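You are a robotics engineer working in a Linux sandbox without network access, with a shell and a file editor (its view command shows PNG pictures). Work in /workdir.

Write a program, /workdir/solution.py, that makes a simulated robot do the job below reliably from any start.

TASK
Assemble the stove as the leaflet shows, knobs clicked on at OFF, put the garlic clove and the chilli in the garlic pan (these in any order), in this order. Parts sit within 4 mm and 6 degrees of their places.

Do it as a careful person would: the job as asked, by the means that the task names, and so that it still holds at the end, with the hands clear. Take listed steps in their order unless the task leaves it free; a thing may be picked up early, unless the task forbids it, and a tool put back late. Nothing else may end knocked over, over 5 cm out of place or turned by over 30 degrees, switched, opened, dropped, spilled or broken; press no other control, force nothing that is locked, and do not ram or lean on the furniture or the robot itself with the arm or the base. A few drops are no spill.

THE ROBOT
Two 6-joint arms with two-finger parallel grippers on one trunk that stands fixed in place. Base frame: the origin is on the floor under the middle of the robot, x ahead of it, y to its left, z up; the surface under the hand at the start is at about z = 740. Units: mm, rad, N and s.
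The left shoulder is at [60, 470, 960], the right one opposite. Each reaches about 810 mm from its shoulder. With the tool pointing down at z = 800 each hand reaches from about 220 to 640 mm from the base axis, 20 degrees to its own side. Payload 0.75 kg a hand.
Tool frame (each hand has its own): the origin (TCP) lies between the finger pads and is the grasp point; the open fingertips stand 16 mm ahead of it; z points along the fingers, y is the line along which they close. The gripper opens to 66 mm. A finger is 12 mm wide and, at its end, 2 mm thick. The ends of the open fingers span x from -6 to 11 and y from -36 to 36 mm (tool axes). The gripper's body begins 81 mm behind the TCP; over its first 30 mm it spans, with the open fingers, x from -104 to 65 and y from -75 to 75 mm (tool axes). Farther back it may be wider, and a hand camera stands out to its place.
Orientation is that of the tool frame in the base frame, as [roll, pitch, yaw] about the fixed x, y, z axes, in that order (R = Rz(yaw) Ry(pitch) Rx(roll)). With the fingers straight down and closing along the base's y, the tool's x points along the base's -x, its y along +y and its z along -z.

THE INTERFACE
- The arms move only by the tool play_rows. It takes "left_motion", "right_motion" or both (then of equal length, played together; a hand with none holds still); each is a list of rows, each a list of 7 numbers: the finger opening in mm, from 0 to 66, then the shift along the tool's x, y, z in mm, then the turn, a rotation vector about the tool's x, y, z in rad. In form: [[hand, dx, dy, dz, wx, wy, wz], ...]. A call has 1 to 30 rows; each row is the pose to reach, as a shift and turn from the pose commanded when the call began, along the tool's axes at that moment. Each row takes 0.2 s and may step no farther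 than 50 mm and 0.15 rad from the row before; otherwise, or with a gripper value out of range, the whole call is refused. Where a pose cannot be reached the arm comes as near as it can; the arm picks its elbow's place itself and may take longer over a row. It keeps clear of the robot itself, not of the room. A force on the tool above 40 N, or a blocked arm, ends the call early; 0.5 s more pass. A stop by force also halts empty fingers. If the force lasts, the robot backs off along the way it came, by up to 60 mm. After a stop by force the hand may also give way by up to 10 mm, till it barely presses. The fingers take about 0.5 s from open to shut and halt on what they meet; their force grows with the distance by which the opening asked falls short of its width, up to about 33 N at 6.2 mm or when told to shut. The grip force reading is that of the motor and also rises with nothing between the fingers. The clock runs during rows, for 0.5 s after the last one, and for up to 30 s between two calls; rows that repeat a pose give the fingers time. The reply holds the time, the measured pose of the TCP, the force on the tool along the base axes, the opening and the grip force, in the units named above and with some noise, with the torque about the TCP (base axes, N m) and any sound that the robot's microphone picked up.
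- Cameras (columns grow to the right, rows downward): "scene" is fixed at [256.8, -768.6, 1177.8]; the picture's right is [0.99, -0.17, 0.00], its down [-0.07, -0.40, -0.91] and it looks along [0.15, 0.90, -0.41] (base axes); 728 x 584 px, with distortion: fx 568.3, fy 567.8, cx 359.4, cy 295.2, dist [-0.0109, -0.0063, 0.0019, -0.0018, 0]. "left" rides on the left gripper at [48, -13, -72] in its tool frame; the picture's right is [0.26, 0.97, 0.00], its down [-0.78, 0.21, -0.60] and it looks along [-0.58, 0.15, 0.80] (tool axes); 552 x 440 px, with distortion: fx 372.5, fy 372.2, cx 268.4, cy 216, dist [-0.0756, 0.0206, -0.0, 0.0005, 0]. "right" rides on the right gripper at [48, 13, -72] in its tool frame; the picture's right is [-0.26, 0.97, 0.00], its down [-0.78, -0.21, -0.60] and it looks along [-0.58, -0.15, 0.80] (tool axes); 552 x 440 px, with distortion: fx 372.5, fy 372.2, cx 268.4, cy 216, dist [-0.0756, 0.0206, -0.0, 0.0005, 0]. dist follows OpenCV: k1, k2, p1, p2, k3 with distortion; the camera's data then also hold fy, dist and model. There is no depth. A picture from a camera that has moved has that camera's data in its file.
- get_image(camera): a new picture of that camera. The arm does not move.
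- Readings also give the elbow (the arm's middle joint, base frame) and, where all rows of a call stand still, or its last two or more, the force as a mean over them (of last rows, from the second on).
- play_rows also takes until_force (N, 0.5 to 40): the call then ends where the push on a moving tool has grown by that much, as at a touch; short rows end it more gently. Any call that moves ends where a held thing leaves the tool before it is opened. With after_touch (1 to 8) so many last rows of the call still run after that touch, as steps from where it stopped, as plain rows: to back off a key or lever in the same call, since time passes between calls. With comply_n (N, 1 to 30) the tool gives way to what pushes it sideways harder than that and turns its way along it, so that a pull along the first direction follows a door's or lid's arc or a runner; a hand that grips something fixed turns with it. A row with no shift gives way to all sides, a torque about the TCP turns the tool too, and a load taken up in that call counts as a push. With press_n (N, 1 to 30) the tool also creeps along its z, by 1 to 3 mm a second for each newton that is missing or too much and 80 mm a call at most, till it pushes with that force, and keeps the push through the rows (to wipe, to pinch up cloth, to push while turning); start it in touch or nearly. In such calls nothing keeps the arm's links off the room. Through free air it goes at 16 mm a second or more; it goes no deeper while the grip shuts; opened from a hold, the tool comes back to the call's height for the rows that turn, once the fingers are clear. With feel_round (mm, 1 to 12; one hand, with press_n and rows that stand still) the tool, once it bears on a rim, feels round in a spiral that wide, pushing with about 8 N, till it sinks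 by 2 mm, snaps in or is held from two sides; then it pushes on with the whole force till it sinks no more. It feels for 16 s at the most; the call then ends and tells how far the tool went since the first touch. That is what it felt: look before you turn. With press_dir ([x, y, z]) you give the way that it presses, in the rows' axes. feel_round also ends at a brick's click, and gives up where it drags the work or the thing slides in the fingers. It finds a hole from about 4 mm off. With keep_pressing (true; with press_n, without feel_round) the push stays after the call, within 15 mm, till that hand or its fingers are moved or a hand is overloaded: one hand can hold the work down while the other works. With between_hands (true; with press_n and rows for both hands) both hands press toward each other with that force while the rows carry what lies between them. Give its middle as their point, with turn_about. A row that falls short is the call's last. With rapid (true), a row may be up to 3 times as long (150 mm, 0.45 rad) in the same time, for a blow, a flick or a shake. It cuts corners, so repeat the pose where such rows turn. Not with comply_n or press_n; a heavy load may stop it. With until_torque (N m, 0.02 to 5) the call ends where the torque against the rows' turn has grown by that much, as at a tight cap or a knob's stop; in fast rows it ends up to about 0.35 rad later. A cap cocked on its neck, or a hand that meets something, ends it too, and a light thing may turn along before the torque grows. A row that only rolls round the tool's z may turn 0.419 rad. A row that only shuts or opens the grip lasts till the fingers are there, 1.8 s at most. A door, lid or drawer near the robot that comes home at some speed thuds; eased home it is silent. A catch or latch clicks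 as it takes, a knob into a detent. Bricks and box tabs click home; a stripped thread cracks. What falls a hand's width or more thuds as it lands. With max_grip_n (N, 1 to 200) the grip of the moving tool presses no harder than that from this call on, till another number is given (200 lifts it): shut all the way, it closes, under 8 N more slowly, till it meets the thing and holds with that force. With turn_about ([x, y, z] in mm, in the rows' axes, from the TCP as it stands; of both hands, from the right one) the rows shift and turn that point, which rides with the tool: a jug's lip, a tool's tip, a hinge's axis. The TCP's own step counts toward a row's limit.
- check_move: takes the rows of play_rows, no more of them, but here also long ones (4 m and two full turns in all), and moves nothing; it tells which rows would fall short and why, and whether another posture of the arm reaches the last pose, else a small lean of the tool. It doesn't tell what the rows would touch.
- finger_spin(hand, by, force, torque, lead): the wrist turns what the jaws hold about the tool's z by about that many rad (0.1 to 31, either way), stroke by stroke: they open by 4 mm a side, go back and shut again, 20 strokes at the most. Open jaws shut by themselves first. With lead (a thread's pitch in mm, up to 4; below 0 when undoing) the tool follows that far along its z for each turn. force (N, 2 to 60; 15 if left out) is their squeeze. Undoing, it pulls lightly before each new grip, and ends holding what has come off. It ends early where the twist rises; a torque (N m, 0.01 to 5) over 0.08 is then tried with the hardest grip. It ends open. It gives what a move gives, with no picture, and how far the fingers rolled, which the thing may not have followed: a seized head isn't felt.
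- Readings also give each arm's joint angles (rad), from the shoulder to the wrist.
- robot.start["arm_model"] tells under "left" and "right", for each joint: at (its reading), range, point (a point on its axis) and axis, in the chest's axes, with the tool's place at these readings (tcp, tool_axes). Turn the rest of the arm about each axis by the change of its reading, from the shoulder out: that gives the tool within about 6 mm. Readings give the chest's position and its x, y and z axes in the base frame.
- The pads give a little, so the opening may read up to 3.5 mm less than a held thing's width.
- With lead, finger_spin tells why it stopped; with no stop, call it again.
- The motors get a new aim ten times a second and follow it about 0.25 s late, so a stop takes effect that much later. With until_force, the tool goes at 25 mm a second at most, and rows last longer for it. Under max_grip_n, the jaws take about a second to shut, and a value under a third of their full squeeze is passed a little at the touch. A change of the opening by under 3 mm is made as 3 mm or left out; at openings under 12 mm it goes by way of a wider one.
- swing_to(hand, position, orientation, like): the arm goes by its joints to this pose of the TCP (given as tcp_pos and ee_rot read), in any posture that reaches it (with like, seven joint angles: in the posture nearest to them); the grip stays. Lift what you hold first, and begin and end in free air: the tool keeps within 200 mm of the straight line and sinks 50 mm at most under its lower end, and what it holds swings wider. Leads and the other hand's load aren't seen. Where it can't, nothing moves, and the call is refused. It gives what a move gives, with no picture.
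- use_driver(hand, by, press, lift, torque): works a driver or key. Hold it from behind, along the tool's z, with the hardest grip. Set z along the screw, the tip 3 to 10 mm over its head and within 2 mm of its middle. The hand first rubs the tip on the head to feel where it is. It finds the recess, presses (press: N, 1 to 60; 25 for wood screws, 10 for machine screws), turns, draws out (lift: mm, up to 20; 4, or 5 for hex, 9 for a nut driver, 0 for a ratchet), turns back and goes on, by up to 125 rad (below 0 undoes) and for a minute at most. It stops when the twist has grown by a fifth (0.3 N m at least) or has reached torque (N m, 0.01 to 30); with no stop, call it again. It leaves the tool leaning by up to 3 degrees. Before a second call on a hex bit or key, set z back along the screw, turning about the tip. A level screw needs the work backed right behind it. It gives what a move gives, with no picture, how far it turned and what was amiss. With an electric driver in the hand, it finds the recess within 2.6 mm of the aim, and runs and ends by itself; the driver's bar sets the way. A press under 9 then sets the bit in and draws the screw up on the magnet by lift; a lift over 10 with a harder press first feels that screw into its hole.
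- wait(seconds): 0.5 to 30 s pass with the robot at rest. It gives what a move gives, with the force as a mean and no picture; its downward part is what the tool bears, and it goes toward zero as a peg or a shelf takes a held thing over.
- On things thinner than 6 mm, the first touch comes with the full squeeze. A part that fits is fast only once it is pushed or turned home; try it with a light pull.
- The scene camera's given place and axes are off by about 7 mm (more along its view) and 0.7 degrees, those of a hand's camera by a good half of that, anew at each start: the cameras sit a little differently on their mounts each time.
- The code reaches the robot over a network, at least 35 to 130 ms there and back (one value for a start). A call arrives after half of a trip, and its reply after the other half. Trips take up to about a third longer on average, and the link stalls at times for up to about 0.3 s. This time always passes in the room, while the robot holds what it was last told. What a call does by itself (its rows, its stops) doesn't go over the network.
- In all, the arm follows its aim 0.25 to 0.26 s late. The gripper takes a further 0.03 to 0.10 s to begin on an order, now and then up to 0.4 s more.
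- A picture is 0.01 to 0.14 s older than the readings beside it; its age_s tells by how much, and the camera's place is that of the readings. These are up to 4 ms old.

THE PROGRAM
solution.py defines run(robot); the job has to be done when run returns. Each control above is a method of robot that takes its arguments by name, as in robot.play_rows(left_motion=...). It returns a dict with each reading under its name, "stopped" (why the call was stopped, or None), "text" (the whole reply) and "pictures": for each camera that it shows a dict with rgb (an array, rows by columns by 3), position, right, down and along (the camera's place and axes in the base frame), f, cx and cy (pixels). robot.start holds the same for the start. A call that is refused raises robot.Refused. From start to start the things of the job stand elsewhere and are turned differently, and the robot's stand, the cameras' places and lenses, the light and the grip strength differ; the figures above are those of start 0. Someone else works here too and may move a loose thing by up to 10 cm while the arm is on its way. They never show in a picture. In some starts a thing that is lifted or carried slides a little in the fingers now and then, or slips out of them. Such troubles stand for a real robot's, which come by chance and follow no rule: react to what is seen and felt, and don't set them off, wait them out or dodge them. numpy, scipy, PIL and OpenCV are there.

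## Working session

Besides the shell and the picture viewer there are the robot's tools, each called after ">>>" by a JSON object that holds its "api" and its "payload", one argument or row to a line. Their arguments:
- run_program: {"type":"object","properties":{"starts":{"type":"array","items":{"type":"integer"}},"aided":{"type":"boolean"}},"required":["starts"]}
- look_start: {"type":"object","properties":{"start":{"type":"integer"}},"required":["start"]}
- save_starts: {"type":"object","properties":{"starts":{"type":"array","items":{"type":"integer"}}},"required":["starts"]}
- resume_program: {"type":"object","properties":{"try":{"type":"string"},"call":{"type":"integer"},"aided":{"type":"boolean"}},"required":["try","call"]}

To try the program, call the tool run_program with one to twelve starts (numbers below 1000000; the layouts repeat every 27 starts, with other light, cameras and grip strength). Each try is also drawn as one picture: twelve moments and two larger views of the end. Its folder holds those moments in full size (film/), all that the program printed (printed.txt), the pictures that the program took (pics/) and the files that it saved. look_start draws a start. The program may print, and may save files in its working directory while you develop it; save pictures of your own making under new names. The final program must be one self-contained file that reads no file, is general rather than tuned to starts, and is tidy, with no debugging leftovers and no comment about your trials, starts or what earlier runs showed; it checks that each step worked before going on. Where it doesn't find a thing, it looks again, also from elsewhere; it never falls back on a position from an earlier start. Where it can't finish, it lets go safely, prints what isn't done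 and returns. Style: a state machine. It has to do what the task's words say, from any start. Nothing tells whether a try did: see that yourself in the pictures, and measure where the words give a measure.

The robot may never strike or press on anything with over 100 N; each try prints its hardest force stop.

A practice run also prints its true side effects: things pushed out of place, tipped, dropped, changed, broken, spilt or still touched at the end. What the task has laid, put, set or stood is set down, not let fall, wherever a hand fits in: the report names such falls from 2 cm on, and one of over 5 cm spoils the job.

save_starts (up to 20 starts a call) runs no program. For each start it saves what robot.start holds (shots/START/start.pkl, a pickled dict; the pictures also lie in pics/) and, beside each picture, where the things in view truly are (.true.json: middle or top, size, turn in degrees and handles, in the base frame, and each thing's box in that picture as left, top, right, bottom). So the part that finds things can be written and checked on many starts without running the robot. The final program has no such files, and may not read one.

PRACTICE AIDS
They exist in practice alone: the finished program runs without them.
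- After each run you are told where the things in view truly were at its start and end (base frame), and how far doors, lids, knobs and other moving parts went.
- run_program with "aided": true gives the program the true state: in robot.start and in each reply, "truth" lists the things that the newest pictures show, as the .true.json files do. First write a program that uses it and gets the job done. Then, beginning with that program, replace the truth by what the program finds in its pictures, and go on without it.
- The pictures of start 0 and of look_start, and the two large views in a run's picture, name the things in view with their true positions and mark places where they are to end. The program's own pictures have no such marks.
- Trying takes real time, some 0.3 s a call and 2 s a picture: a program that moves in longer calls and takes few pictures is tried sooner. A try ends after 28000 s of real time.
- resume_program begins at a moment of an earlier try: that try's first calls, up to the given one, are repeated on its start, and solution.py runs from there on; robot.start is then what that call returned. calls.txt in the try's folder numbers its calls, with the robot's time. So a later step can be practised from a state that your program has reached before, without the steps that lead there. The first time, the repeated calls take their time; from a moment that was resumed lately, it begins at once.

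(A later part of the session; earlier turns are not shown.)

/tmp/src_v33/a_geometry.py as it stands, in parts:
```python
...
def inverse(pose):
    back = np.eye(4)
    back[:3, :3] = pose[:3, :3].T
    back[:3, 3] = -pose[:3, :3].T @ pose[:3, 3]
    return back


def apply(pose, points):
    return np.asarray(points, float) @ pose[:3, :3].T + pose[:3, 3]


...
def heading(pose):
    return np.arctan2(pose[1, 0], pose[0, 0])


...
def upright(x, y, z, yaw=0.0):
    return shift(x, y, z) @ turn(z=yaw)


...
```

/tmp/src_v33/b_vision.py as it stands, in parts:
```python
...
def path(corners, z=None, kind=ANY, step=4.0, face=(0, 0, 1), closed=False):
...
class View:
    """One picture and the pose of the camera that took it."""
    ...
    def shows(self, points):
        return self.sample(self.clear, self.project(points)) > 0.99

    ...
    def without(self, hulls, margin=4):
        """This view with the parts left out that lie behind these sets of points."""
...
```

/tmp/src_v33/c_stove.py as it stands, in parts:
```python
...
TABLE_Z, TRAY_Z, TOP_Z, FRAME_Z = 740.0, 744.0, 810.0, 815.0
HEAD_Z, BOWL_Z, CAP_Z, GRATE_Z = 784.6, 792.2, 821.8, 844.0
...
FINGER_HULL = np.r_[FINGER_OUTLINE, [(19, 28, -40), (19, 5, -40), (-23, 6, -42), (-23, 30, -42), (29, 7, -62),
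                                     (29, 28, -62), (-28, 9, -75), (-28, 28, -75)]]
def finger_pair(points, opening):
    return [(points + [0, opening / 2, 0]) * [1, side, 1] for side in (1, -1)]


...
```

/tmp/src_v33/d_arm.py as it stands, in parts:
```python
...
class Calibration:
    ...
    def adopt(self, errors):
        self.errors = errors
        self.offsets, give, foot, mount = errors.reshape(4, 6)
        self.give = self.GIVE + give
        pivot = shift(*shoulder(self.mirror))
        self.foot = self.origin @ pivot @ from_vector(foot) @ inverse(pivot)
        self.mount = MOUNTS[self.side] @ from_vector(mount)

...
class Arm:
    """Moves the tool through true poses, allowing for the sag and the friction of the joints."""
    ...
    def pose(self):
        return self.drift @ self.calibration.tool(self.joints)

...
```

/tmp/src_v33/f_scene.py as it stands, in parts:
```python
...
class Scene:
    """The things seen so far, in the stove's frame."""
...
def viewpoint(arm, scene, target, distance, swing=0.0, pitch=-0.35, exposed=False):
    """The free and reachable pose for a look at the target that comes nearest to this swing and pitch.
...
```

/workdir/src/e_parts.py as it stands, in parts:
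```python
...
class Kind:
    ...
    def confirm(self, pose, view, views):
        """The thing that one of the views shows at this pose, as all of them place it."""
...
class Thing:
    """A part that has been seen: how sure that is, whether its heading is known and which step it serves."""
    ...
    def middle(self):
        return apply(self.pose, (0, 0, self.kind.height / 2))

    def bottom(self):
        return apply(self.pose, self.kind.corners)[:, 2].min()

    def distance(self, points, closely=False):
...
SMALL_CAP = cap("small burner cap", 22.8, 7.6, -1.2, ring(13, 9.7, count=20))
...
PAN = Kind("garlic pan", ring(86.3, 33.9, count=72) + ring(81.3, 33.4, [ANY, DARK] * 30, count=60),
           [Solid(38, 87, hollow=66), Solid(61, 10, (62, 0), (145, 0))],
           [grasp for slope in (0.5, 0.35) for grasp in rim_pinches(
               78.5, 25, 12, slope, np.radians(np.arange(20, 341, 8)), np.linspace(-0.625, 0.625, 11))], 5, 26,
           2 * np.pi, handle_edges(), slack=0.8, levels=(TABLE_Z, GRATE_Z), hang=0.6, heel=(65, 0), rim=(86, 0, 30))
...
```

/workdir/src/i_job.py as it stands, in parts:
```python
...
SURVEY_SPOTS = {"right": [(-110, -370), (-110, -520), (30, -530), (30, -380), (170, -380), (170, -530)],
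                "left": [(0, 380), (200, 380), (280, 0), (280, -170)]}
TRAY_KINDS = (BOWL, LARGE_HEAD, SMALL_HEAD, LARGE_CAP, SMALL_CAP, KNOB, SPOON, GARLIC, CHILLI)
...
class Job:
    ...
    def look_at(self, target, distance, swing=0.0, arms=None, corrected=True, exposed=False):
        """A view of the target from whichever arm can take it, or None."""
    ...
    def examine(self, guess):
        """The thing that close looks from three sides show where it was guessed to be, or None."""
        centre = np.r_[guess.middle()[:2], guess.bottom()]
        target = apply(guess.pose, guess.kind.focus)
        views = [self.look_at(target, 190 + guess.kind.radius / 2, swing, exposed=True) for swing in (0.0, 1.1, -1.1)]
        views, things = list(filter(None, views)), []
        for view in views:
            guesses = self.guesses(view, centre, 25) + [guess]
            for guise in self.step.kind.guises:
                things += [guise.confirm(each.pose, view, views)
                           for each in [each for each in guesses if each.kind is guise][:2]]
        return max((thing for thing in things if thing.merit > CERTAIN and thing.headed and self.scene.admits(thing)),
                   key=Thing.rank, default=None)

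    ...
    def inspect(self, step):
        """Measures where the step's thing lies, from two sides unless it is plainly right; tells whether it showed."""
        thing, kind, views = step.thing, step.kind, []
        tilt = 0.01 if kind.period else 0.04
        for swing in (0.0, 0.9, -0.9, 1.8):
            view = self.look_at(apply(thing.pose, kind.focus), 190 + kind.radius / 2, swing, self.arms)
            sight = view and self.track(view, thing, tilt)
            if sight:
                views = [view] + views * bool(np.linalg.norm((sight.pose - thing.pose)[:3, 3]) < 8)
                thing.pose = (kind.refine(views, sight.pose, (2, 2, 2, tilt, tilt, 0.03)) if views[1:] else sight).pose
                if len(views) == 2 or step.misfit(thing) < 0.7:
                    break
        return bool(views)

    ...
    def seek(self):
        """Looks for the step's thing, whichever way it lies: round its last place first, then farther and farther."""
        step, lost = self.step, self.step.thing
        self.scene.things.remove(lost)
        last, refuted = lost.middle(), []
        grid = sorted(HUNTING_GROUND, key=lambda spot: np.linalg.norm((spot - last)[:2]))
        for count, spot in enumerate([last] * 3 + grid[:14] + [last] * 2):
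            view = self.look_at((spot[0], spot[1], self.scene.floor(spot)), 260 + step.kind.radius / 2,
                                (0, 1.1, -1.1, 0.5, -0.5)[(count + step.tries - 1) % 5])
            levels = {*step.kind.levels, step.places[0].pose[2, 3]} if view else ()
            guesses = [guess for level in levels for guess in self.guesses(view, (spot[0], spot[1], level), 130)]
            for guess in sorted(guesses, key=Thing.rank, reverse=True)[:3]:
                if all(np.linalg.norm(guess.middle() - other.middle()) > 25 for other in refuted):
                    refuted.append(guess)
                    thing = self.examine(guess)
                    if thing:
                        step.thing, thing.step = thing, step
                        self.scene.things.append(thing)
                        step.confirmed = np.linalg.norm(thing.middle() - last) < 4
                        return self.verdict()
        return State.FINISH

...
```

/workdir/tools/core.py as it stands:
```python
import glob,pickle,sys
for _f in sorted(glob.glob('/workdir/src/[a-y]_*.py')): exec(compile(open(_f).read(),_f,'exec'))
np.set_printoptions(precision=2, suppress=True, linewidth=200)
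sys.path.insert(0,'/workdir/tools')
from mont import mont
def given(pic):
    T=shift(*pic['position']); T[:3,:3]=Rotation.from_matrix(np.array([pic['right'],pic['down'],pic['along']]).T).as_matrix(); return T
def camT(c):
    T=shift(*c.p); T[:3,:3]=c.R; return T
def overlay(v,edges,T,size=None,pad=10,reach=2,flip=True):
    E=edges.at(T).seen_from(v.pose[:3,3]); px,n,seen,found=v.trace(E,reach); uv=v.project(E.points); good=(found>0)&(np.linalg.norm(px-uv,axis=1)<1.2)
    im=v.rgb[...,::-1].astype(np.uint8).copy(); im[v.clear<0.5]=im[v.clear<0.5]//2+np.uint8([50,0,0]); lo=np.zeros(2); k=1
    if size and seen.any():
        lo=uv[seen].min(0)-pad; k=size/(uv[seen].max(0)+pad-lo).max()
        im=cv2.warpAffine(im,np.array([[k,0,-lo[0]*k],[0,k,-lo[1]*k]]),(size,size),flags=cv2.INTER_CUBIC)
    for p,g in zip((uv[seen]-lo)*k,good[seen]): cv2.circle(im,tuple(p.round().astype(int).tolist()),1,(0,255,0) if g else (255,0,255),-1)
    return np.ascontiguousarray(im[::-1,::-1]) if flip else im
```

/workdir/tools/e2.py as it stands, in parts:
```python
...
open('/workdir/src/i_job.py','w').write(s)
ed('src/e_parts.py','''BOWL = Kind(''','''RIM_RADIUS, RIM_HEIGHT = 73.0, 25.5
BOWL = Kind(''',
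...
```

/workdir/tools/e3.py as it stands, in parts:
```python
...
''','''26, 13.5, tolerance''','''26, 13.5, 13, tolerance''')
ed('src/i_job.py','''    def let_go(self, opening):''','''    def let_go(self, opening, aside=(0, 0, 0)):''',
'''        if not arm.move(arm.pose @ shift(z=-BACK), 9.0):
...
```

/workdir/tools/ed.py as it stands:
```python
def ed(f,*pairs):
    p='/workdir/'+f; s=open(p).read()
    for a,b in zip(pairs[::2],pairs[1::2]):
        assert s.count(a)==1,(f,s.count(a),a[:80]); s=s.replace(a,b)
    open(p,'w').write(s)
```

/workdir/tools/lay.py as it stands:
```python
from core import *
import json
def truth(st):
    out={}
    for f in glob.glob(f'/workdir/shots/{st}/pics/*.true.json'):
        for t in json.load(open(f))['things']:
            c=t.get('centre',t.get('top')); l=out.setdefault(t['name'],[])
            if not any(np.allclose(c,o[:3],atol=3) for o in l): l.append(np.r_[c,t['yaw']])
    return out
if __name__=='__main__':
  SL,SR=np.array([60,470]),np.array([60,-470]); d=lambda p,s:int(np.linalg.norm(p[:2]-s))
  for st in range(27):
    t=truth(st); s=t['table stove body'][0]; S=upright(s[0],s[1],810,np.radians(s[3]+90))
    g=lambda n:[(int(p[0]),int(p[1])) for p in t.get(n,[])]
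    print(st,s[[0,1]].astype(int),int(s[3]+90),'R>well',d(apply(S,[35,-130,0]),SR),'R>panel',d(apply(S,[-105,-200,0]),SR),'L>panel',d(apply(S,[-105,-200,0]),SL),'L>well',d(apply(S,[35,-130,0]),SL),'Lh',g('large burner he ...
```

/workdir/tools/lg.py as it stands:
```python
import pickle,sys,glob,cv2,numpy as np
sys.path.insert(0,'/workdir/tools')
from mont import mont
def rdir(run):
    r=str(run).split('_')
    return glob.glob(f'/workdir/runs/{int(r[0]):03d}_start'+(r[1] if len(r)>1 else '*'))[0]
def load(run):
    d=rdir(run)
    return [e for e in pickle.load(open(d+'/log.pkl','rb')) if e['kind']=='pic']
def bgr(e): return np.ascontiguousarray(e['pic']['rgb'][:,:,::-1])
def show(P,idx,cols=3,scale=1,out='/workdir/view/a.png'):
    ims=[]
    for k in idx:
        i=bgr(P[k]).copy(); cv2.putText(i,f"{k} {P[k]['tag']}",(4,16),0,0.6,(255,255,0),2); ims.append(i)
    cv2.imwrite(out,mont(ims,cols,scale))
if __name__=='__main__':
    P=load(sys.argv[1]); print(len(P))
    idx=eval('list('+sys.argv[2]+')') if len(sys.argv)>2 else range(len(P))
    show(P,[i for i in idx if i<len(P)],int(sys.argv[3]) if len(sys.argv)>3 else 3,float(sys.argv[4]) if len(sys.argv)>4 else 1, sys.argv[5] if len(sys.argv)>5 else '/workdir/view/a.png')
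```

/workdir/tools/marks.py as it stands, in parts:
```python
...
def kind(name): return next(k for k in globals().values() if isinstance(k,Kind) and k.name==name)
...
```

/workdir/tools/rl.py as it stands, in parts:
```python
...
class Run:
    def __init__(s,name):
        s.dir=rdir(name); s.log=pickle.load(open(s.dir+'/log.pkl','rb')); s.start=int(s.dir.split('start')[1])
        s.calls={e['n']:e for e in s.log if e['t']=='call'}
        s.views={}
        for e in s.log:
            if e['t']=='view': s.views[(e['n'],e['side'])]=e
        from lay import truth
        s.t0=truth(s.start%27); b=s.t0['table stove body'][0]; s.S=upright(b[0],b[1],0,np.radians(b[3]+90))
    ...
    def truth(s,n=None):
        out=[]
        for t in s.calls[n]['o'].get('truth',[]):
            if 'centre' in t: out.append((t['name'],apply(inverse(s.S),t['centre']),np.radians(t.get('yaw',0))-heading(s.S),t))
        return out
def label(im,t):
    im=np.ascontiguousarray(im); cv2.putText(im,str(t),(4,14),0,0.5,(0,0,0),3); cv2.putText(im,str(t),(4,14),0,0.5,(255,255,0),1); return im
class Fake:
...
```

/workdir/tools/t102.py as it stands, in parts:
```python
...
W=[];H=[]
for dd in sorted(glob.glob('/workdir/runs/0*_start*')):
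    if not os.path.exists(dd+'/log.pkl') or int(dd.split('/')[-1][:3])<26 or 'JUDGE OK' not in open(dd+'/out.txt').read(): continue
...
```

View /workdir/view/t104.png

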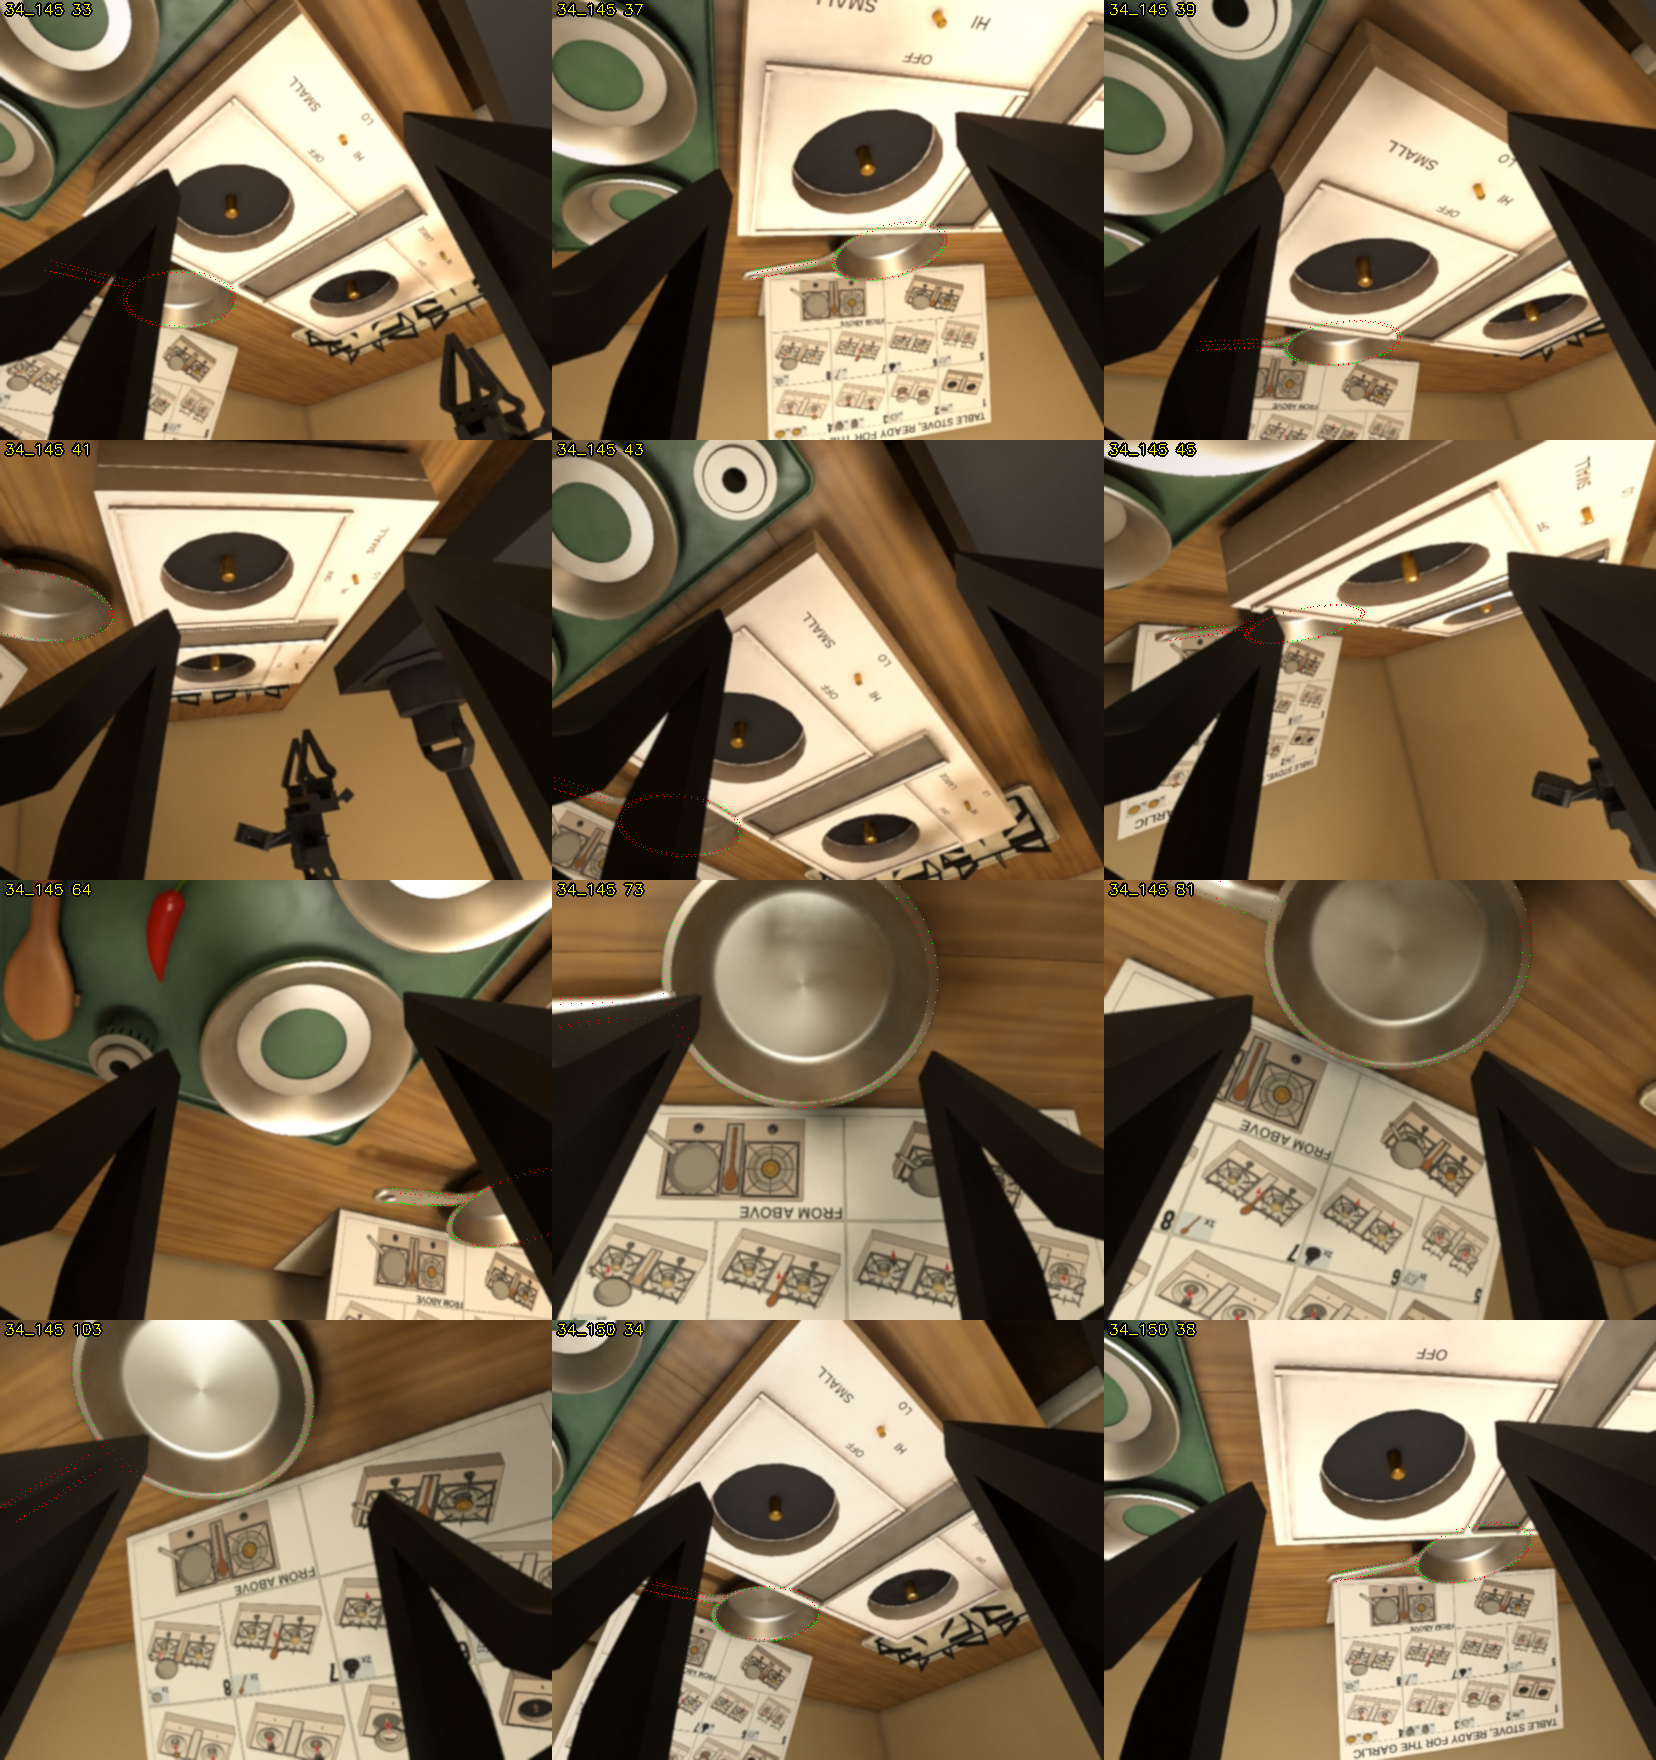

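```bash
cd /workdir && for d in runs/02[6-9]_start* runs/03*_start*; do [ -f $d/out.txt ] && grep "^SURVEY" $d/out.txt | sed 's/\].*/]/' | tr '\n' ' ' | sed "s|^|$(basename $d) |" && echo; done | grep -v "SURVEY \[\] $" | grep SURVEY; ls -d runs/02[6-9]_start* runs/03*_start* | wc -l; cd tools; OMP_NUM_THREADS=1 python - <<'E'
from rl import *
from lay import truth
out=[];sup=[]
for k in range(27):
    t=truth(k); b=t['table stove body'][0]; S=upright(b[0],b[1],0,np.radians(b[3]+90)); p=t['pan'][0]
    out.append(np.r_[apply(inverse(S),p[:3])[:2],p[3]-b[3]-90])
    sup+= [apply(inverse(S),q[:3])[:2] for q in t['pan support']]
out=np.array(out); print(out.min(0),out.max(0)); print(out.round().astype(int).tolist()); print(np.array(sup).round().astype(int).tolist())
E
```

```text
029_start111 SURVEY ['garlic pan'] SURVEY ['garlic pan'] SURVEY ['garlic pan'] 
029_start115 SURVEY ['garlic pan'] SURVEY ['garlic pan'] SURVEY ['garlic pan'] 
034_start145 SURVEY ['garlic pan'] SURVEY ['garlic pan'] SURVEY ['garlic pan'] 
034_start150 SURVEY ['garlic pan'] SURVEY ['garlic pan'] SURVEY ['garlic pan'] 
57
[ 246.46 -178.37  -98.  ] [305.69  95.33  85.  ]
[[287, -35, -92], [288, 95, -86], [296, 29, -91], [263, 10, -86], [247, 15, -89], [258, -15, -93], [277, -5, -94], [303, 6, -84], [289, -23, -91], [267, -11, -94], [256, -16, -88], [280, 8, -90], [298, 28, -88], [270, -11, -89], [306, 20, -93], [246, 33, -89], [251, -22, -89], [264, -1, -92], [288, -49, -98], [281, 26, -95], [262, 8, -92], [300, 37, -93], [298, -24, -93], [257, -178, 85], [299, -3, -90], [291, 28, -86], [282, -12, -94]]
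[[183, 379], [-25, 392], [170, 415], [-37, 399], [197, 379], [-10, 392], [127, 398], [-81, 380], [131, 388], [-76, 399], [176, 384], [-31, 395], [174, 361], [-27, 380], [164, 400], [-44, 385], [206, 371], [-2, 381], [189, 390], [-19, 395], [137, 378], [-71, 379], [175, 381], [-33, 386], [197, 387], [-11, 392], [197, 372], [-11, 387], [190, 377], [-18, 373], [145, 405], [-63, 410], [146, 404], [-62, 392], [172, 379], [-36, 392], [228, 370], [22, 403], [172, 389], [-35, 410], [148, 409], [-60, 405], [177, 386], [-31, 385], [218, 371], [10, 382], [198, 372], [-9, 387], [182, 381], [-26, 378], [185, 377], [-23, 374], [186, 377], [-22, 389]]
```

```bash
cd /workdir/tools && export OMP_NUM_THREADS=1 && sed -n 95,205p ../src/d_arm.py | grep -n "def view" -A10; cat > t105.py <<'E'
from rl import *
from lay import truth
import os
L={}
for d in sorted(glob.glob('/workdir/runs/0*_start*'),reverse=True):
    k=int(d.split('start')[1])%27
    if k in L or not os.path.exists(d+'/log.pkl'): continue
    r=Run(d.split('/')[-1].replace('start','').lstrip('0')); c=[e for e in r.log if e['t']=='cal']
    if not c: continue
    a=Arm(Fake(r.start),'left'); a.calibration.origin=c[0]['left'][0]; a.calibration.adopt(c[0]['left'][1])
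    e=[e for (n,s),e in r.views.items() if s=='left'][-1]; a.calibration.mount=e['mount']
    sc=Scene(); sc.to_base=r.S; p=r.t0['pan'][0]
    L[k]=(a,sc,upright(*apply(inverse(r.S),p[:3])[:2],740,np.radians(p[3])-heading(r.S)),r.pic(0,'left'))
print(sorted(L))
def shares(k,spot,dist,swing):
    a,sc,true,pic=L[k]; pose=viewpoint(a,sc,np.array([*spot,TRAY_Z],float),dist,swing)
    if pose is None: return 0,0
    v=View(pic,pose@a.calibration.mount).without(apply(pose,h) for h in finger_pair(FINGER_HULL,66))
    return v.shows(apply(true,PAN.body.points)).mean(), v.shows(apply(true,PAN.mark.points)).mean()
if __name__=='__main__':
  for spot in ((280,0),(280,-170),(270,-60),(300,-60),(320,-60),(320,-110),(320,0),(300,30),(300,-120)):
    for dist in (280,):
        S=np.array([shares(k,spot,dist,0) for k in sorted(L)])
        print(spot,dist,' '.join('%d%d'%(min(9,b*10),min(9,m*10)) for b,m in S), ((S[:,0]>0.55)&(S[:,1]>0.5)).sum())
E
python t105.py
```

```text
101:    def view(self, picture, joints):
102-        tool = self.drift @ self.calibration.tool(joints)
103-        return View(picture, tool @ self.calibration.mount).without(
104-            apply(tool, hull) for hull in finger_pair(FINGER_HULL, self.width))
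105-
106-
107-def given_pose(picture):
108-    pose = shift(*picture["position"])
109-    axes = np.array([picture["right"], picture["down"], picture["along"]]).T
110-    pose[:3, :3] = Rotation.from_matrix(axes).as_matrix()
111-    return poseTraceback (most recent call last):
  File "/workdir/tools/t105.py", line 8, in <module>
    r=Run(d.split('/')[-1].replace('start','').lstrip('0')); c=[e for e in r.log if e['t']=='cal']
  File "/workdir/tools/rl.py", line 7, in __init__
    s.calls={e['n']:e for e in s.log if e['t']=='call'}
                                        ~^^^^^
TypeError: tuple indices must be integers or slices, not str
```

```bash
cd /workdir/tools && export OMP_NUM_THREADS=1 && sed -i "s/if k in L or not os.path.exists(d+'\/log.pkl'): continue/if k in L or not os.path.exists(d+'\/log.pkl') or int(d.split('\/')[-1][:3])<12: continue/" t105.py && python t105.py
```

```text
[4, 5, 6, 7, 8, 9, 10, 11, 12, 13, 14, 15, 16, 17, 18, 19, 20, 21, 23]
(280, 0) 280 80 80 80 90 80 90 70 90 84 80 81 70 70 80 80 90 90 85 29 1
(280, -170) 280 49 49 29 19 49 39 39 39 49 39 19 39 39 29 49 49 29 36 87 1
(270, -60) 280 74 91 85 87 84 82 82 87 89 86 89 66 81 84 84 86 87 79 68 11
(300, -60) 280 53 74 62 85 91 70 60 74 89 72 86 44 70 62 90 74 64 79 49 4
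(320, -60) 280 56 68 61 84 70 64 65 73 67 60 85 46 61 62 70 53 52 58 39 5
(320, -110) 280 48 56 46 59 55 44 46 48 39 46 39 38 52 46 62 38 37 39 49 2
(320, 0) 280 65 63 60 90 70 63 53 70 71 60 90 67 52 63 80 75 60 81 09 2
(300, 30) 280 63 61 70 80 80 70 61 80 90 70 80 63 50 60 70 90 70 90 07 0
(300, -120) 280 49 45 49 59 58 46 46 49 39 49 49 39 44 48 76 39 39 39 69 3
```

```bash
cd /workdir/tools && export OMP_NUM_THREADS=1 && cat > t106.py <<'E'
from t105 import *
res=[]
for spot in itertools.product((240,260,280,300),(-20,-50,-80,-110)):
    for dist in (280,330):
        S=np.array([shares(k,spot,dist,0) for k in sorted(L)])
        res.append((((S[:,0]>0.55)&(S[:,1]>0.5)).sum(),spot,dist,' '.join('%d%d'%(min(9,b*10),min(9,m*10)) for b,m in S)))
for x in sorted(res,reverse=True)[:12]: print(*x)
E
timeout 550 python t106.py
```

```text
[4, 5, 6, 7, 8, 9, 10, 11, 12, 13, 14, 15, 16, 17, 18, 19, 20, 21, 23]
19 (260, -80) 330 89 85 89 89 89 87 86 89 89 89 79 89 95 89 89 89 89 79 78
19 (260, -110) 330 89 88 89 89 89 89 89 89 69 89 79 69 99 89 89 79 89 59 86
19 (240, -80) 330 89 87 89 79 89 89 88 89 79 89 79 89 98 89 89 89 89 79 78
19 (240, -80) 280 89 85 79 79 89 87 86 89 79 89 79 69 86 89 89 79 89 59 77
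18 (300, -110) 330 59 86 79 89 89 87 67 89 69 79 79 49 75 79 97 69 59 59 89
18 (280, -110) 330 69 97 89 89 89 88 88 89 69 89 79 49 77 89 89 69 69 59 89
18 (240, -110) 330 89 89 79 79 89 89 89 89 79 89 79 69 89 79 89 79 89 59 75
17 (280, -80) 330 88 94 88 89 87 85 95 89 89 89 89 78 93 88 96 89 89 89 79
16 (260, -80) 280 67 84 88 89 87 85 85 89 69 89 79 59 84 87 87 79 79 59 76
16 (240, -50) 330 87 83 89 89 87 85 85 89 89 89 79 88 94 88 99 89 89 79 69
15 (260, -50) 330 96 92 87 88 86 84 93 88 89 88 89 87 92 86 96 88 89 89 79
15 (240, -50) 280 86 82 87 79 86 84 83 88 89 88 79 87 92 86 87 88 89 79 69
```

```bash
cd /workdir/tools && python - <<'E'
from ed import ed
ed('src/e_parts.py',
'''    def bottom(self):
        return apply(self.pose, self.kind.corners)[:, 2].min()
''','''    def focus(self):
        return apply(self.pose, self.kind.focus)

    def bottom(self):
        return apply(self.pose, self.kind.corners)[:, 2].min()
''')
ed('src/i_job.py',
'(280, 0), (280, -170)]', '(240, -100), (260, -40)]',
'''        centre = np.r_[guess.middle()[:2], guess.bottom()]
        target = apply(guess.pose, guess.kind.focus)
        views = [self.look_at(target, 190 + guess.kind.radius / 2, swing, exposed=True) for swing in (0.0, 1.1, -1.1)]
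        views, things = list(filter(None, views)), []
        for view in views:
            guesses = self.guesses(view, centre, 25) + [guess]
            for guise in self.step.kind.guises:
                things += [guise.confirm(each.pose, view, views)
                           for each in [each for each in guesses if each.kind is guise][:2]]
''','''        centre, sights, things = np.r_[guess.middle()[:2], guess.bottom()], {}, []
        for swing in (0.0, 1.1, -1.1):
            view = self.look_at(guess.focus(), 190 + guess.kind.radius / 2, swing, exposed=True)
            if view:
                sights[view] = self.guesses(view, centre, 25) + [guess]
                guess = guess if guess.headed else max(sights[view], key=Thing.rank)
        for view, guesses in sights.items():
            for guise in self.step.kind.guises:
                things += [guise.confirm(each.pose, view, list(sights))
                           for each in [each for each in guesses if each.kind is guise][:2]]
''',
'view = self.look_at(apply(thing.pose, kind.focus), 190', 'view = self.look_at(thing.focus(), 190',
'if all(np.linalg.norm(guess.middle() - other.middle()) > 25 for other in refuted):','if all(np.linalg.norm(guess.focus() - other.focus()) > 25 for other in refuted):')
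E
cd /workdir; sed -n '/CHECK done/,$p' runs/034_start144/out.txt | sed -n '/PLAN small burner cap on its head try 2/,/PLAN pan support/p' | cut -c1-200 | head -120
```

```text
#334 t=677 PLAN small burner cap on its head try 2 left cost 0.5 tilt 0 from (-102.3 -194.2 810.0|0.0 0.0 -105) to (35.0 -130.0 821.8|0.0 0.0 -90) 
   #337 track d[ 0.   0.8 -0.1] 0.97 (-101.8 -194.8 811.8|0.0 -0.1 -105) was (-0.5 0.5 -1.8|0.0 0.0 0) T(-100 -196 815|0 162)
   #341 grasp CARRY w 45.6 9.2 (-0.0 -0.0 0.6|0.3 0.2 -0)
   #344 load d[0. 0. 0.] 0.91  slid (0.0 -0.0 0.8|0.1 -0.6 -0) at (33.4 -128.0 853.3|-0.7 0.1 -90) T(34 -128 857|0 -183) w 45.6
     #345 bring 14: (-0.2 -0.7 14.6|-0.4 0.2 -0) [-5.1, 2.9, -0.5]
   #346 load d[0. 0. 0.] 0.94  slid (-0.1 -0.4 1.2|0.5 0.0 -0) at (34.4 -131.0 836.8|0.3 -0.2 -90) T(35 -130 840|0 -184) w 45.6
     #347 bring 11: (-0.3 -0.4 11.4|0.1 0.2 0) [4.5, -2.9, -2.3]
     #348 bring 5: (-0.9 0.5 2.6|0.5 -0.2 -0) [-3.1, 2.2, 1.0]
     #349 bring 0: (0.1 -0.0 0.8|0.2 0.1 -0) [4.4, -2.4, 5.0]
     #350 bring -3: (0.9 -0.8 0.5|-0.1 0.3 0) [0.2, 0.2, 7.5]
   #354 track d[0. 0. 0.] NONE 0.12 (35.9 -130.8 821.8|0.0 0.0 -90) T(36 -130 827|0 -183)
   #356 track d[-0.2  1.6 -0.1] 0.73 (36.6 -130.6 822.1|0.0 0.0 -0) was (-0.7 -0.1 -0.3|0.0 0.0 -90) T(36 -130 827|0 -183)
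   CHECK done 0.42
#356 PLAN -> State.REVIEW pan support over the large burner
   #358 track d[0.1 0.  0. ] 0.83 (33.2 131.3 791.8|0.6 0.6 45) was (-0.1 -0.1 0.7|0.3 -0.1 -0) T(32 131 805|0 -46)
   #360 track d[0.  0.1 0. ] 0.87 (34.9 130.3 822.0|0.0 0.1 -0) was (-0.2 -0.0 -0.0|-0.0 0.1 0) T(34 130 827|0 -184)
#357 REVIEW PLAN (34.9 130.3 822.0|0.0 0.1 -0)
#360 t=718 PLAN pan support over the large burner try 1 left cost 0.6 tilt 0 from (-16.3 397.0 742.0|0.1 0.1 88) to (35.0 130.0 810.0|0.0 0.0 90) 
```

```bash
cd /workdir; awk '/REVIEW pan support over the small/{f=1} f{print} /PLAN pan support over the small burner try/{if(f) exit}' runs/034_start144/out.txt | grep -v "bring\|grasp" | cut -c1-190 | head -90;  echo; awk '/PLAN small burner cap on its head try 2/{f=1} f{print} /PLAN pan support over the small burner try/{if(f) exit}' runs/034_start150/out.txt | cut -c1-190 | head -90
```

```text
#384 PLAN -> State.REVIEW pan support over the small burner
   #386 track d[0. 0. 0.] 0.83 (37.9 -130.7 793.2|0.6 0.5 15) was (0.0 -0.3 -1.6|0.1 2.7 -0) T(38 -129 805|0 -78)
   #388 track d[-0.6  0.1 -0.3] 0.87 (37.2 -131.6 793.2|1.0 0.5 15) was (0.7 1.0 -0.0|0.6 0.5 0) T(38 -129 805|0 -78)
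   #390 track d[-0.   0.8 -0.3] 0.76 (38.1 -133.6 821.9|0.0 -0.0 0) was (-1.5 3.0 0.2|0.0 0.0 -0) T(36 -130 827|0 -183)
   #392 track d[0. 0. 0.] 0.70 (39.0 -135.4 822.4|-1.0 0.7 0) was (-0.9 1.7 -0.6|0.0 -0.0 -0) T(36 -130 827|0 -183)
#385 REVIEW CHECK (38.6 -133.9 819.6|0.2 -0.9 0)
   #394 track d[0. 0. 0.] 0.81 (36.3 -130.5 819.6|0.9 0.7 0) was (2.3 -3.4 0.0|0.2 -0.9 -0) T(36 -130 827|0 -183)
   CHECK done 0.69
#394 PLAN -> State.REVIEW pan support over the small burner
   #396 track d[-0.5  1.  -0.6] 0.85 (38.0 -129.4 792.7|3.4 1.5 15) was (-0.4 -1.6 -0.1|1.2 1.8 0) T(38 -129 805|0 -78)
   #398 track d[-0.3  1.6 -0.2] 0.87 (37.5 -129.2 793.3|1.1 0.4 15) was (0.5 -0.2 -0.6|3.4 1.5 -0) T(38 -129 805|0 -78)
   #400 track d[0. 0. 0.] 0.72 (39.4 -134.3 820.2|-0.0 0.1 0) was (-3.1 3.8 -0.7|0.9 0.7 0) T(36 -130 827|0 -183)
   #402 track d[0. 0. 0.] 0.73 (39.8 -135.5 821.1|-0.1 0.1 0) was (-0.4 1.1 -0.8|-0.0 0.1 -0) T(36 -130 827|0 -183)
#395 REVIEW CHECK (39.6 -134.7 819.4|-0.8 -1.0 -0)
   #404 track d[0. 0. 0.] 0.80 (36.6 -130.8 819.2|0.2 0.6 -0) was (3.0 -3.9 0.3|-0.8 -1.0 -0) T(36 -130 827|0 -183)
   #406 track d[-0.4  1.5 -0.2] 0.70 (36.9 -130.2 819.4|0.7 1.9 -0) was (-0.3 -0.6 -0.2|0.2 0.6 0) T(36 -130 827|0 -183)
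   CHECK done 0.64
#406 PLAN -> State.REVIEW pan support over the small burner
   #408 track d[0. 0. 0.] 0.83 (38.7 -131.1 793.3|0.3 0.1 -0) was (-1.1 1.8 -0.3|1.0 0.3 15) T(38 -129 805|0 -78)
   #410 track d[-1.1  0.1 -0.5] 0.88 (37.5 -133.3 793.4|1.0 0.5 -0) was (1.1 2.1 -0.1|0.3 0.1 0) T(38 -129 805|0 -78)
   #412 track d[0. 0. 0.] 0.75 (39.1 -134.1 820.4|0.5 1.3 -0) was (-2.4 3.5 -0.7|0.4 0.8 0) T(36 -130 827|0 -183)
   #414 track d[0. 0. 0.] 0.76 (39.1 -135.1 820.7|0.4 2.9 -0) was (-0.1 1.1 -0.3|0.5 1.3 -0) T(36 -130 827|0 -183)
#407 REVIEW CHECK (39.8 -134.5 817.7|-0.6 2.3 0)
   #416 track d[0. 0. 0.] 0.80 (36.6 -130.7 818.3|0.1 0.2 -0) was (3.2 -3.8 -0.5|-0.6 2.3 0) T(36 -130 827|0 -183)
   #418 track d[-0.4  1.5 -0.2] 0.73 (37.2 -130.1 818.7|0.8 1.7 -0) was (-0.6 -0.6 -0.5|0.1 0.2 0) T(36 -130 827|0 -183)
   CHECK done 0.74
#418 PLAN -> State.REVIEW pan support over the small burner
   #420 track d[0. 0. 0.] 0.84 (39.4 -132.2 793.8|0.8 -0.0 -0) was (-1.7 -0.9 -0.6|0.8 -0.6 -0) T(38 -129 805|0 -78)
   #422 track d[0. 0. 0.] 0.85 (39.4 -133.9 793.7|1.0 0.7 -0) was (0.0 1.7 0.2|0.8 -0.0 0) T(38 -129 805|0 -78)
#419 REVIEW CHECK (39.6 -132.7 790.9|-1.1 1.4 0)
   #424 track d[0. 0. 0.] 0.85 (38.4 -131.1 792.8|0.5 0.2 0) was (1.2 -1.6 -1.9|-1.1 1.4 0) T(38 -129 805|0 -78)
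   #426 track d[-0.9  0.1 -0.5] 0.83 (37.5 -132.6 793.3|1.0 0.6 0) was (0.9 1.5 -0.5|0.5 0.2 0) T(38 -129 805|0 -78)
#427 RELOCATE False (429.6 303.3 0.0|0.0 0.0 0)
   CHECK FAILED CENTRE 1.05
#435 CENTRE CHECK (35.0 -130.0 792.2|0.0 0.0 0)
   #449 track d[0. 0. 0.] 0.85 (37.9 -130.6 793.0|0.8 0.0 -0) was (-2.9 0.6 -0.8|0.0 0.0 0) T(38 -129 805|0 -78)
   #451 track d[-0.6  0.1 -0.3] 0.87 (37.3 -131.7 793.3|1.0 0.5 -0) was (0.6 1.1 -0.2|0.8 0.0 0) T(38 -129 805|0 -78)
   CHECK done 0.87
#451 PLAN -> State.REVIEW pan support over the small burner
   #453 track d[0. 0. 0.] 0.85 (38.0 -130.9 793.3|0.7 0.3 0) was (-0.3 -0.1 -1.1|1.1 1.7 -0) T(38 -129 805|0 -78)
   #455 track d[-0.7  0.1 -0.3] 0.84 (37.3 -132.0 793.3|0.9 0.5 0) was (0.7 1.1 0.1|0.7 0.3 0) T(38 -129 805|0 -78)
   #457 track d[0. 0. 0.] 0.75 (39.4 -134.9 820.4|-0.2 1.3 0) was (-2.7 4.6 -1.0|1.2 1.4 -0) T(36 -130 827|0 -183)
   #459 track d[0. 0. 0.] 0.74 (39.7 -135.6 820.7|-0.4 2.5 0) was (-0.3 0.7 -0.3|-0.2 1.3 -0) T(36 -130 827|0 -183)
#452 REVIEW CHECK (40.0 -135.2 818.4|-1.3 1.3 0)
   #461 track d[0. 0. 0.] 0.74 (37.1 -130.8 818.6|0.1 0.1 -0) was (2.9 -4.4 -0.2|-1.3 1.3 0) T(36 -130 827|0 -183)
   #463 track d[-0.7  0.1 -0.3] 0.72 (37.3 -132.7 819.3|-1.4 0.9 0) was (-0.1 2.0 -0.6|0.1 0.1 -0) T(36 -130 827|0 -183)
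#464 RELOCATE False (429.6 303.3 0.0|0.0 0.0 0)
   CHECK FAILED PLAN 2.08
#471 t=908 PLAN small burner cap on its head try 7 left cost 0.6 tilt 3 from (38.1 -131.9 815.1|-2.6 0.8 0) to (35.0 -130.0 821.8|0.0 0.0 0) 
   #473 track d[0. 0. 0.] 0.60 (38.8 -130.6 816.8|-2.6 1.0 0) was (-0.6 -1.3 -1.6|-2.6 0.8 -0) T(36 -130 827|0 -183)
   #480 load d[0. 0. 0.] 0.95  slid (-2.1 0.6 5.5|1.5 -0.8 0) at (31.5 -129.0 855.4|2.3 -1.1 -0) T(32 -129 860|3 -183) w 44.8
   #486 load d[0. 0. 0.] 0.96  slid (-2.7 0.6 6.3|2.4 -1.2 0) at (34.3 -130.0 835.2|1.1 -0.3 0) T(35 -130 839|1 -183) w 44.8
   #499 track d[0. 0. 0.] NONE 0.16 (36.0 -131.2 821.8|0.0 0.0 -0) T(37 -131 827|0 -181)
   #501 track d[-0.3  1.7 -0.2] 0.72 (36.7 -131.0 821.8|1.3 1.3 -0) was (-0.8 -0.2 -0.0|0.0 0.0 0) T(37 -131 827|0 -181)
   CHECK done 0.50
#501 PLAN -> State.REVIEW pan support over the small burner
   #503 track d[-0.5  1.  -0.6] 0.83 (37.9 -129.9 792.6|0.8 -0.0 0) was (-0.2 -1.4 -0.2|1.1 1.5 -0) T(38 -129 805|0 -78)
   #505 track d[-0.7  0.1 -0.4] 0.86 (37.4 -132.0 793.2|1.0 0.5 0) was (0.5 2.1 -0.5|0.8 -0.0 0) T(38 -129 805|0 -78)
   #507 track d[-0.9  1.2 -0.9] 0.76 (37.8 -132.9 822.1|0.1 0.0 -0) was (-1.1 1.9 -0.2|1.3 1.3 -0) T(37 -131 827|0 -181)
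   #509 track d[-1.   0.1 -0.5] 0.71 (37.3 -134.3 821.9|0.6 0.5 -0) was (0.5 1.4 0.2|0.1 0.0 0) T(37 -131 827|0 -181)
#502 REVIEW PLAN (37.7 -133.9 820.8|1.5 -0.2 -0)
#509 t=962 PLAN pan support over the small burner try 1 left cost 0.8 tilt 0 from (192.1 390.4 742.1|0.0 0.1 88) to (35.0 -130.0 810.0|0.0 0.0 0) 

#352 t=729 PLAN small burner cap on its head try 2 left cost 0.5 tilt 0 from (-101.1 -194.0 810.0|0.0 0.0 -120) to (35.0 -130.0 821.8|0.0 0.0 -105) 
   #355 track d[-0.1 -0.1 -0.1] 0.95 (-100.6 -193.6 811.6|-0.0 -0.3 -120) was (-0.5 -0.5 -1.6|0.0 0.0 0) T(-100 -195 815|0 151)
   #359 grasp CARRY w 45.1 8.4 (0.5 2.0 2.1|-0.1 -0.4 -0)
   #362 load d[0. 0. 0.] 0.94  slid (0.6 0.8 2.6|-0.2 -0.9 -0) at (33.3 -127.1 849.9|0.2 -0.2 -105) T(34 -127 853|0 167) w 45.1
     #363 bring 14: (0.4 1.3 14.1|0.0 -0.1 0) [-2.9, 2.4, 0.3]
   #364 load d[0. 0. 0.] 0.94  slid (0.6 0.6 2.8|-0.0 -0.5 -0) at (35.1 -129.1 836.3|0.4 -0.3 -105) T(36 -129 839|0 167) w 45.1
     #369 bring 11: (0.3 0.9 9.9|-0.1 -0.2 0) [3.3, -3.4, 0.6]
     #370 bring 5: (0.0 -0.2 6.6|-0.2 0.1 -0) [0.7, 0.2, 2.4]
     #371 bring 0: (0.9 -0.6 4.1|-0.3 0.4 -0) [-1.3, 2.2, 4.4]
  #372 play_rows  ['the left tool went since the first touch: [-2.7, 1.4, -1.5]']
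     #373 push 10: (-1.4 0.5 2.6|-2.0 1.5 -0) [2.0, -1.7, -0.1]
   #377 track d[-0.1  0.1 -0.1] 0.75 (34.1 -129.6 822.1|2.9 -1.5 -105) was (-0.5 0.2 -0.3|0.0 0.0 0) T(35 -130 827|0 166)
   #379 track d[-0.2 -0.1 -0.1] 0.73 (33.8 -130.0 823.0|1.3 -0.6 -105) was (0.2 0.4 -0.9|2.9 -1.5 -0) T(35 -130 827|0 166)
   CHECK done 0.72
#379 PLAN -> State.REVIEW pan support over the large burner
   #381 track d[-0.1  0.1 -0. ] 0.85 (36.0 127.6 791.9|-0.3 0.5 45) was (0.1 0.2 1.1|0.1 0.8 -0) T(35 128 805|0 -44)
   #383 track d[-0.2  0.  -0.1] 0.85 (35.8 127.9 791.3|-0.5 -0.5 45) was (0.2 -0.3 0.5|-0.3 0.5 -0) T(35 128 805|0 -44)
   #385 track d[-0.2  0.2 -0. ] 0.88 (35.7 129.7 822.3|-1.6 -2.6 -90) was (0.0 0.1 -0.2|-0.8 -1.3 -0) T(35 130 827|0 180)
   #387 track d[-0.2  0.  -0.1] 0.87 (36.5 129.6 822.4|-2.0 -3.0 -90) was (-0.8 0.1 -0.1|-1.6 -2.6 -0) T(35 130 827|0 180)
#380 REVIEW PLAN (36.3 130.1 820.7|-2.0 -4.7 -90)
#387 t=799 PLAN pan support over the large burner try 1 left cost 0.6 tilt 0 from (-60.0 410.3 741.9|0.1 0.4 88) to (35.0 130.0 810.0|0.0 0.0 90) 
   #389 track d[0. 0. 0.] 0.87 (-59.6 410.3 743.1|-0.0 0.4 88) was (-0.4 -0.0 -1.3|0.1 0.4 -0) T(-63 410 761|0 -91)
   #392 grasp CARRY w 3.5 33.0 (-0.0 -1.2 -0.7|-0.3 0.1 -0)
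   #395 load d[0. 0. 0.] 0.90  slid (-0.1 -0.5 -0.9|-0.1 0.1 -0) at (33.5 128.4 838.0|0.2 0.2 90) T(33 129 855|0 -90) w 3.5
     #396 bring 13: (0.1 -1.0 12.7|-0.1 0.1 -0) [0.2, 0.0, -1.2]
   #397 load d[0. 0. 0.] 0.90  slid (-0.1 -0.4 -0.5|-0.2 -0.0 -0) at (35.1 129.3 822.8|0.1 -0.0 90) T(34 129 840|0 -90) w 3.5
     #399 bring 10: (-0.5 0.1 9.9|0.2 0.0 0) [-6.2, 0.8, -2.6]
     #400 bring 4: (0.6 0.5 4.5|-0.1 -0.1 -0) [-0.3, 0.5, -0.5]
     #401 bring 0: (0.5 0.5 1.0|0.1 -0.0 -0) [0.8, 0.8, -1.1]
     #402 bring -3: (0.6 0.7 -0.2|-0.1 -0.0 -0) [1.3, 0.7, 4.0]
   #406 track d[0. 0. 0.] 0.83 (35.6 130.4 809.2|-0.1 -0.2 90) was (0.0 0.3 0.8|0.0 0.0 -0) T(35 130 827|0 -89)
   CHECK done 0.26
#406 PLAN -> State.REVIEW pan support over the small burner
   #408 track d[-0.   0.1 -0.1] 0.92 (37.6 -129.1 793.1|-0.2 0.0 15) was (-0.3 0.0 0.2|0.3 0.0 0) T(38 -129 805|0 -72)
   #410 track d[-0.1 -0.  -0. ] 0.86 (37.3 -129.1 793.0|0.5 0.4 15) was (0.3 0.1 0.1|-0.2 0.0 0) T(38 -129 805|0 -72)
   #412 track d[-0.1  0.2 -0.1] 0.86 (33.1 -129.8 824.6|6.1 -2.4 -105) was (0.5 -0.2 -0.5|2.0 -0.4 0) T(35 -130 827|0 166)
   #414 track d[-0.2  0.  -0.1] 0.76 (32.6 -131.0 825.9|5.7 0.9 -105) was (0.5 1.2 -1.2|6.1 -2.4 -0) T(35 -130 827|0 166)
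#407 REVIEW CHECK (32.6 -130.7 825.6|6.7 1.7 -105)
   #416 track d[-0.1  0.2 -0.1] 0.88 (32.4 -130.1 826.4|7.8 0.1 -105) was (0.2 -0.6 -0.8|6.7 1.7 0) T(35 -130 827|0 166)
   #418 track d[-0.1  0.  -0.1] 0.77 (32.3 -131.2 827.1|6.3 2.5 -105) was (0.1 1.0 -0.8|7.8 0.1 -0) T(35 -130 827|0 166)
#419 RELOCATE False (444.1 267.2 0.0|0.0 0.0 0)
   CHECK FAILED PLAN 1.89
#426 t=866 PLAN small burner cap on its head try 4 left cost 0.8 tilt 8 from (32.3 -130.7 826.3|7.7 2.6 -105) to (35.0 -130.0 821.8|0.0 0.0 -120) 
   #428 track d[0. 0. 0.] 0.87 (33.0 -130.1 825.7|7.5 2.4 -105) was (-0.7 -0.6 0.6|7.7 2.6 0) T(35 -130 827|0 166)
   #435 grasp CARRY w 46.1 4.9 (-0.0 -1.3 0.8|-0.0 0.2 -0)
   #438 load d[0. 0. 0.] 0.85  slid (0.3 0.3 -0.5|0.2 -6.9 0) at (38.2 -129.2 849.1|-6.2 3.2 -120) T(38 -128 853|8 149) w 46.1
     #439 bring 14: (-0.5 0.6 14.9|-0.2 -0.1 0) [-6.8, 5.7, -1.7]
   #440 load d[0. 0. 0.] 0.86  slid (-0.0 0.9 -1.3|0.5 -8.7 0) at (34.9 -130.0 835.7|-1.9 0.6 -120) T(35 -129 840|4 149) w 46.1
     #445 bring 11: (-0.8 0.4 8.0|0.1 -0.2 0) [5.4, -4.6, -0.9]
     #446 bring 5: (-0.2 0.3 5.7|-0.0 -0.1 0) [0.9, 0.8, 0.8]
     #447 bring 0: (0.6 -0.3 2.4|-0.1 -0.1 0) [-1.1, -0.4, 2.5]
   #451 track d[-0.2  0.2 -0.2] 0.79 (35.3 -130.0 821.9|0.1 -0.0 0) was (0.3 -0.3 -0.1|0.0 0.0 -120) T(35 -130 827|0 149)
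   CHECK done 0.07
#451 PLAN -> State.REVIEW pan support over the small burner
   #453 track d[-0.1  0.2 -0.1] 0.90 (37.7 -129.0 793.0|-0.3 0.5 15) was (-0.4 -0.1 0.1|0.5 0.2 -0) T(38 -129 805|0 -72)
   #455 track d[-0.2 -0.1 -0.1] 0.86 (37.4 -129.2 793.1|0.5 0.5 15) was (0.3 0.3 -0.1|-0.3 0.5 0) T(38 -129 805|0 -72)
   #457 track d[-0.2  0.1 -0.1] 0.74 (35.1 -129.9 822.0|1.5 -0.7 0) was (0.2 -0.1 -0.1|0.1 -0.0 -0) T(35 -130 827|0 149)
#452 REVIEW PLAN (35.1 -129.9 822.0|1.5 -0.7 0)
#457 t=907 PLAN pan support over the small burner try 1 left cost 0.7 tilt 0 from (148.6 403.5 741.5|0.1 0.4 88) to (35.0 -130.0 810.0|0.0 0.0 0) 
```

```bash
cd /workdir/tools && export OMP_NUM_THREADS=1 && cat > t107.py <<'E'
from rl import *
ims=[]
for name,ns,true in (('34_144',(354,356,390,392,394),upright(36,-130,CAP_Z)),('34_150',(377,412,414,416,451),upright(35,-130,CAP_Z))):
  r=Run(name)
  for row in (0,1):
    for n in ns:
        v=r.view(n); e=[e for e in r.log if e['t']=='mark' and e['n']==n and e['tag']=='track'][0]
        T=true if row else e['pose']
        im=overlay(v,SMALL_CAP.edges,T,330,30)
        ims.append(label(im,'%s %d %s'%(name,n,'true' if row else 'fit')))
cv2.imwrite('/workdir/view/t107.png',np.vstack([np.hstack(ims[k:k+5]) for k in range(0,len(ims),5)]))
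E
python t107.py
```

```text
(no output)
```

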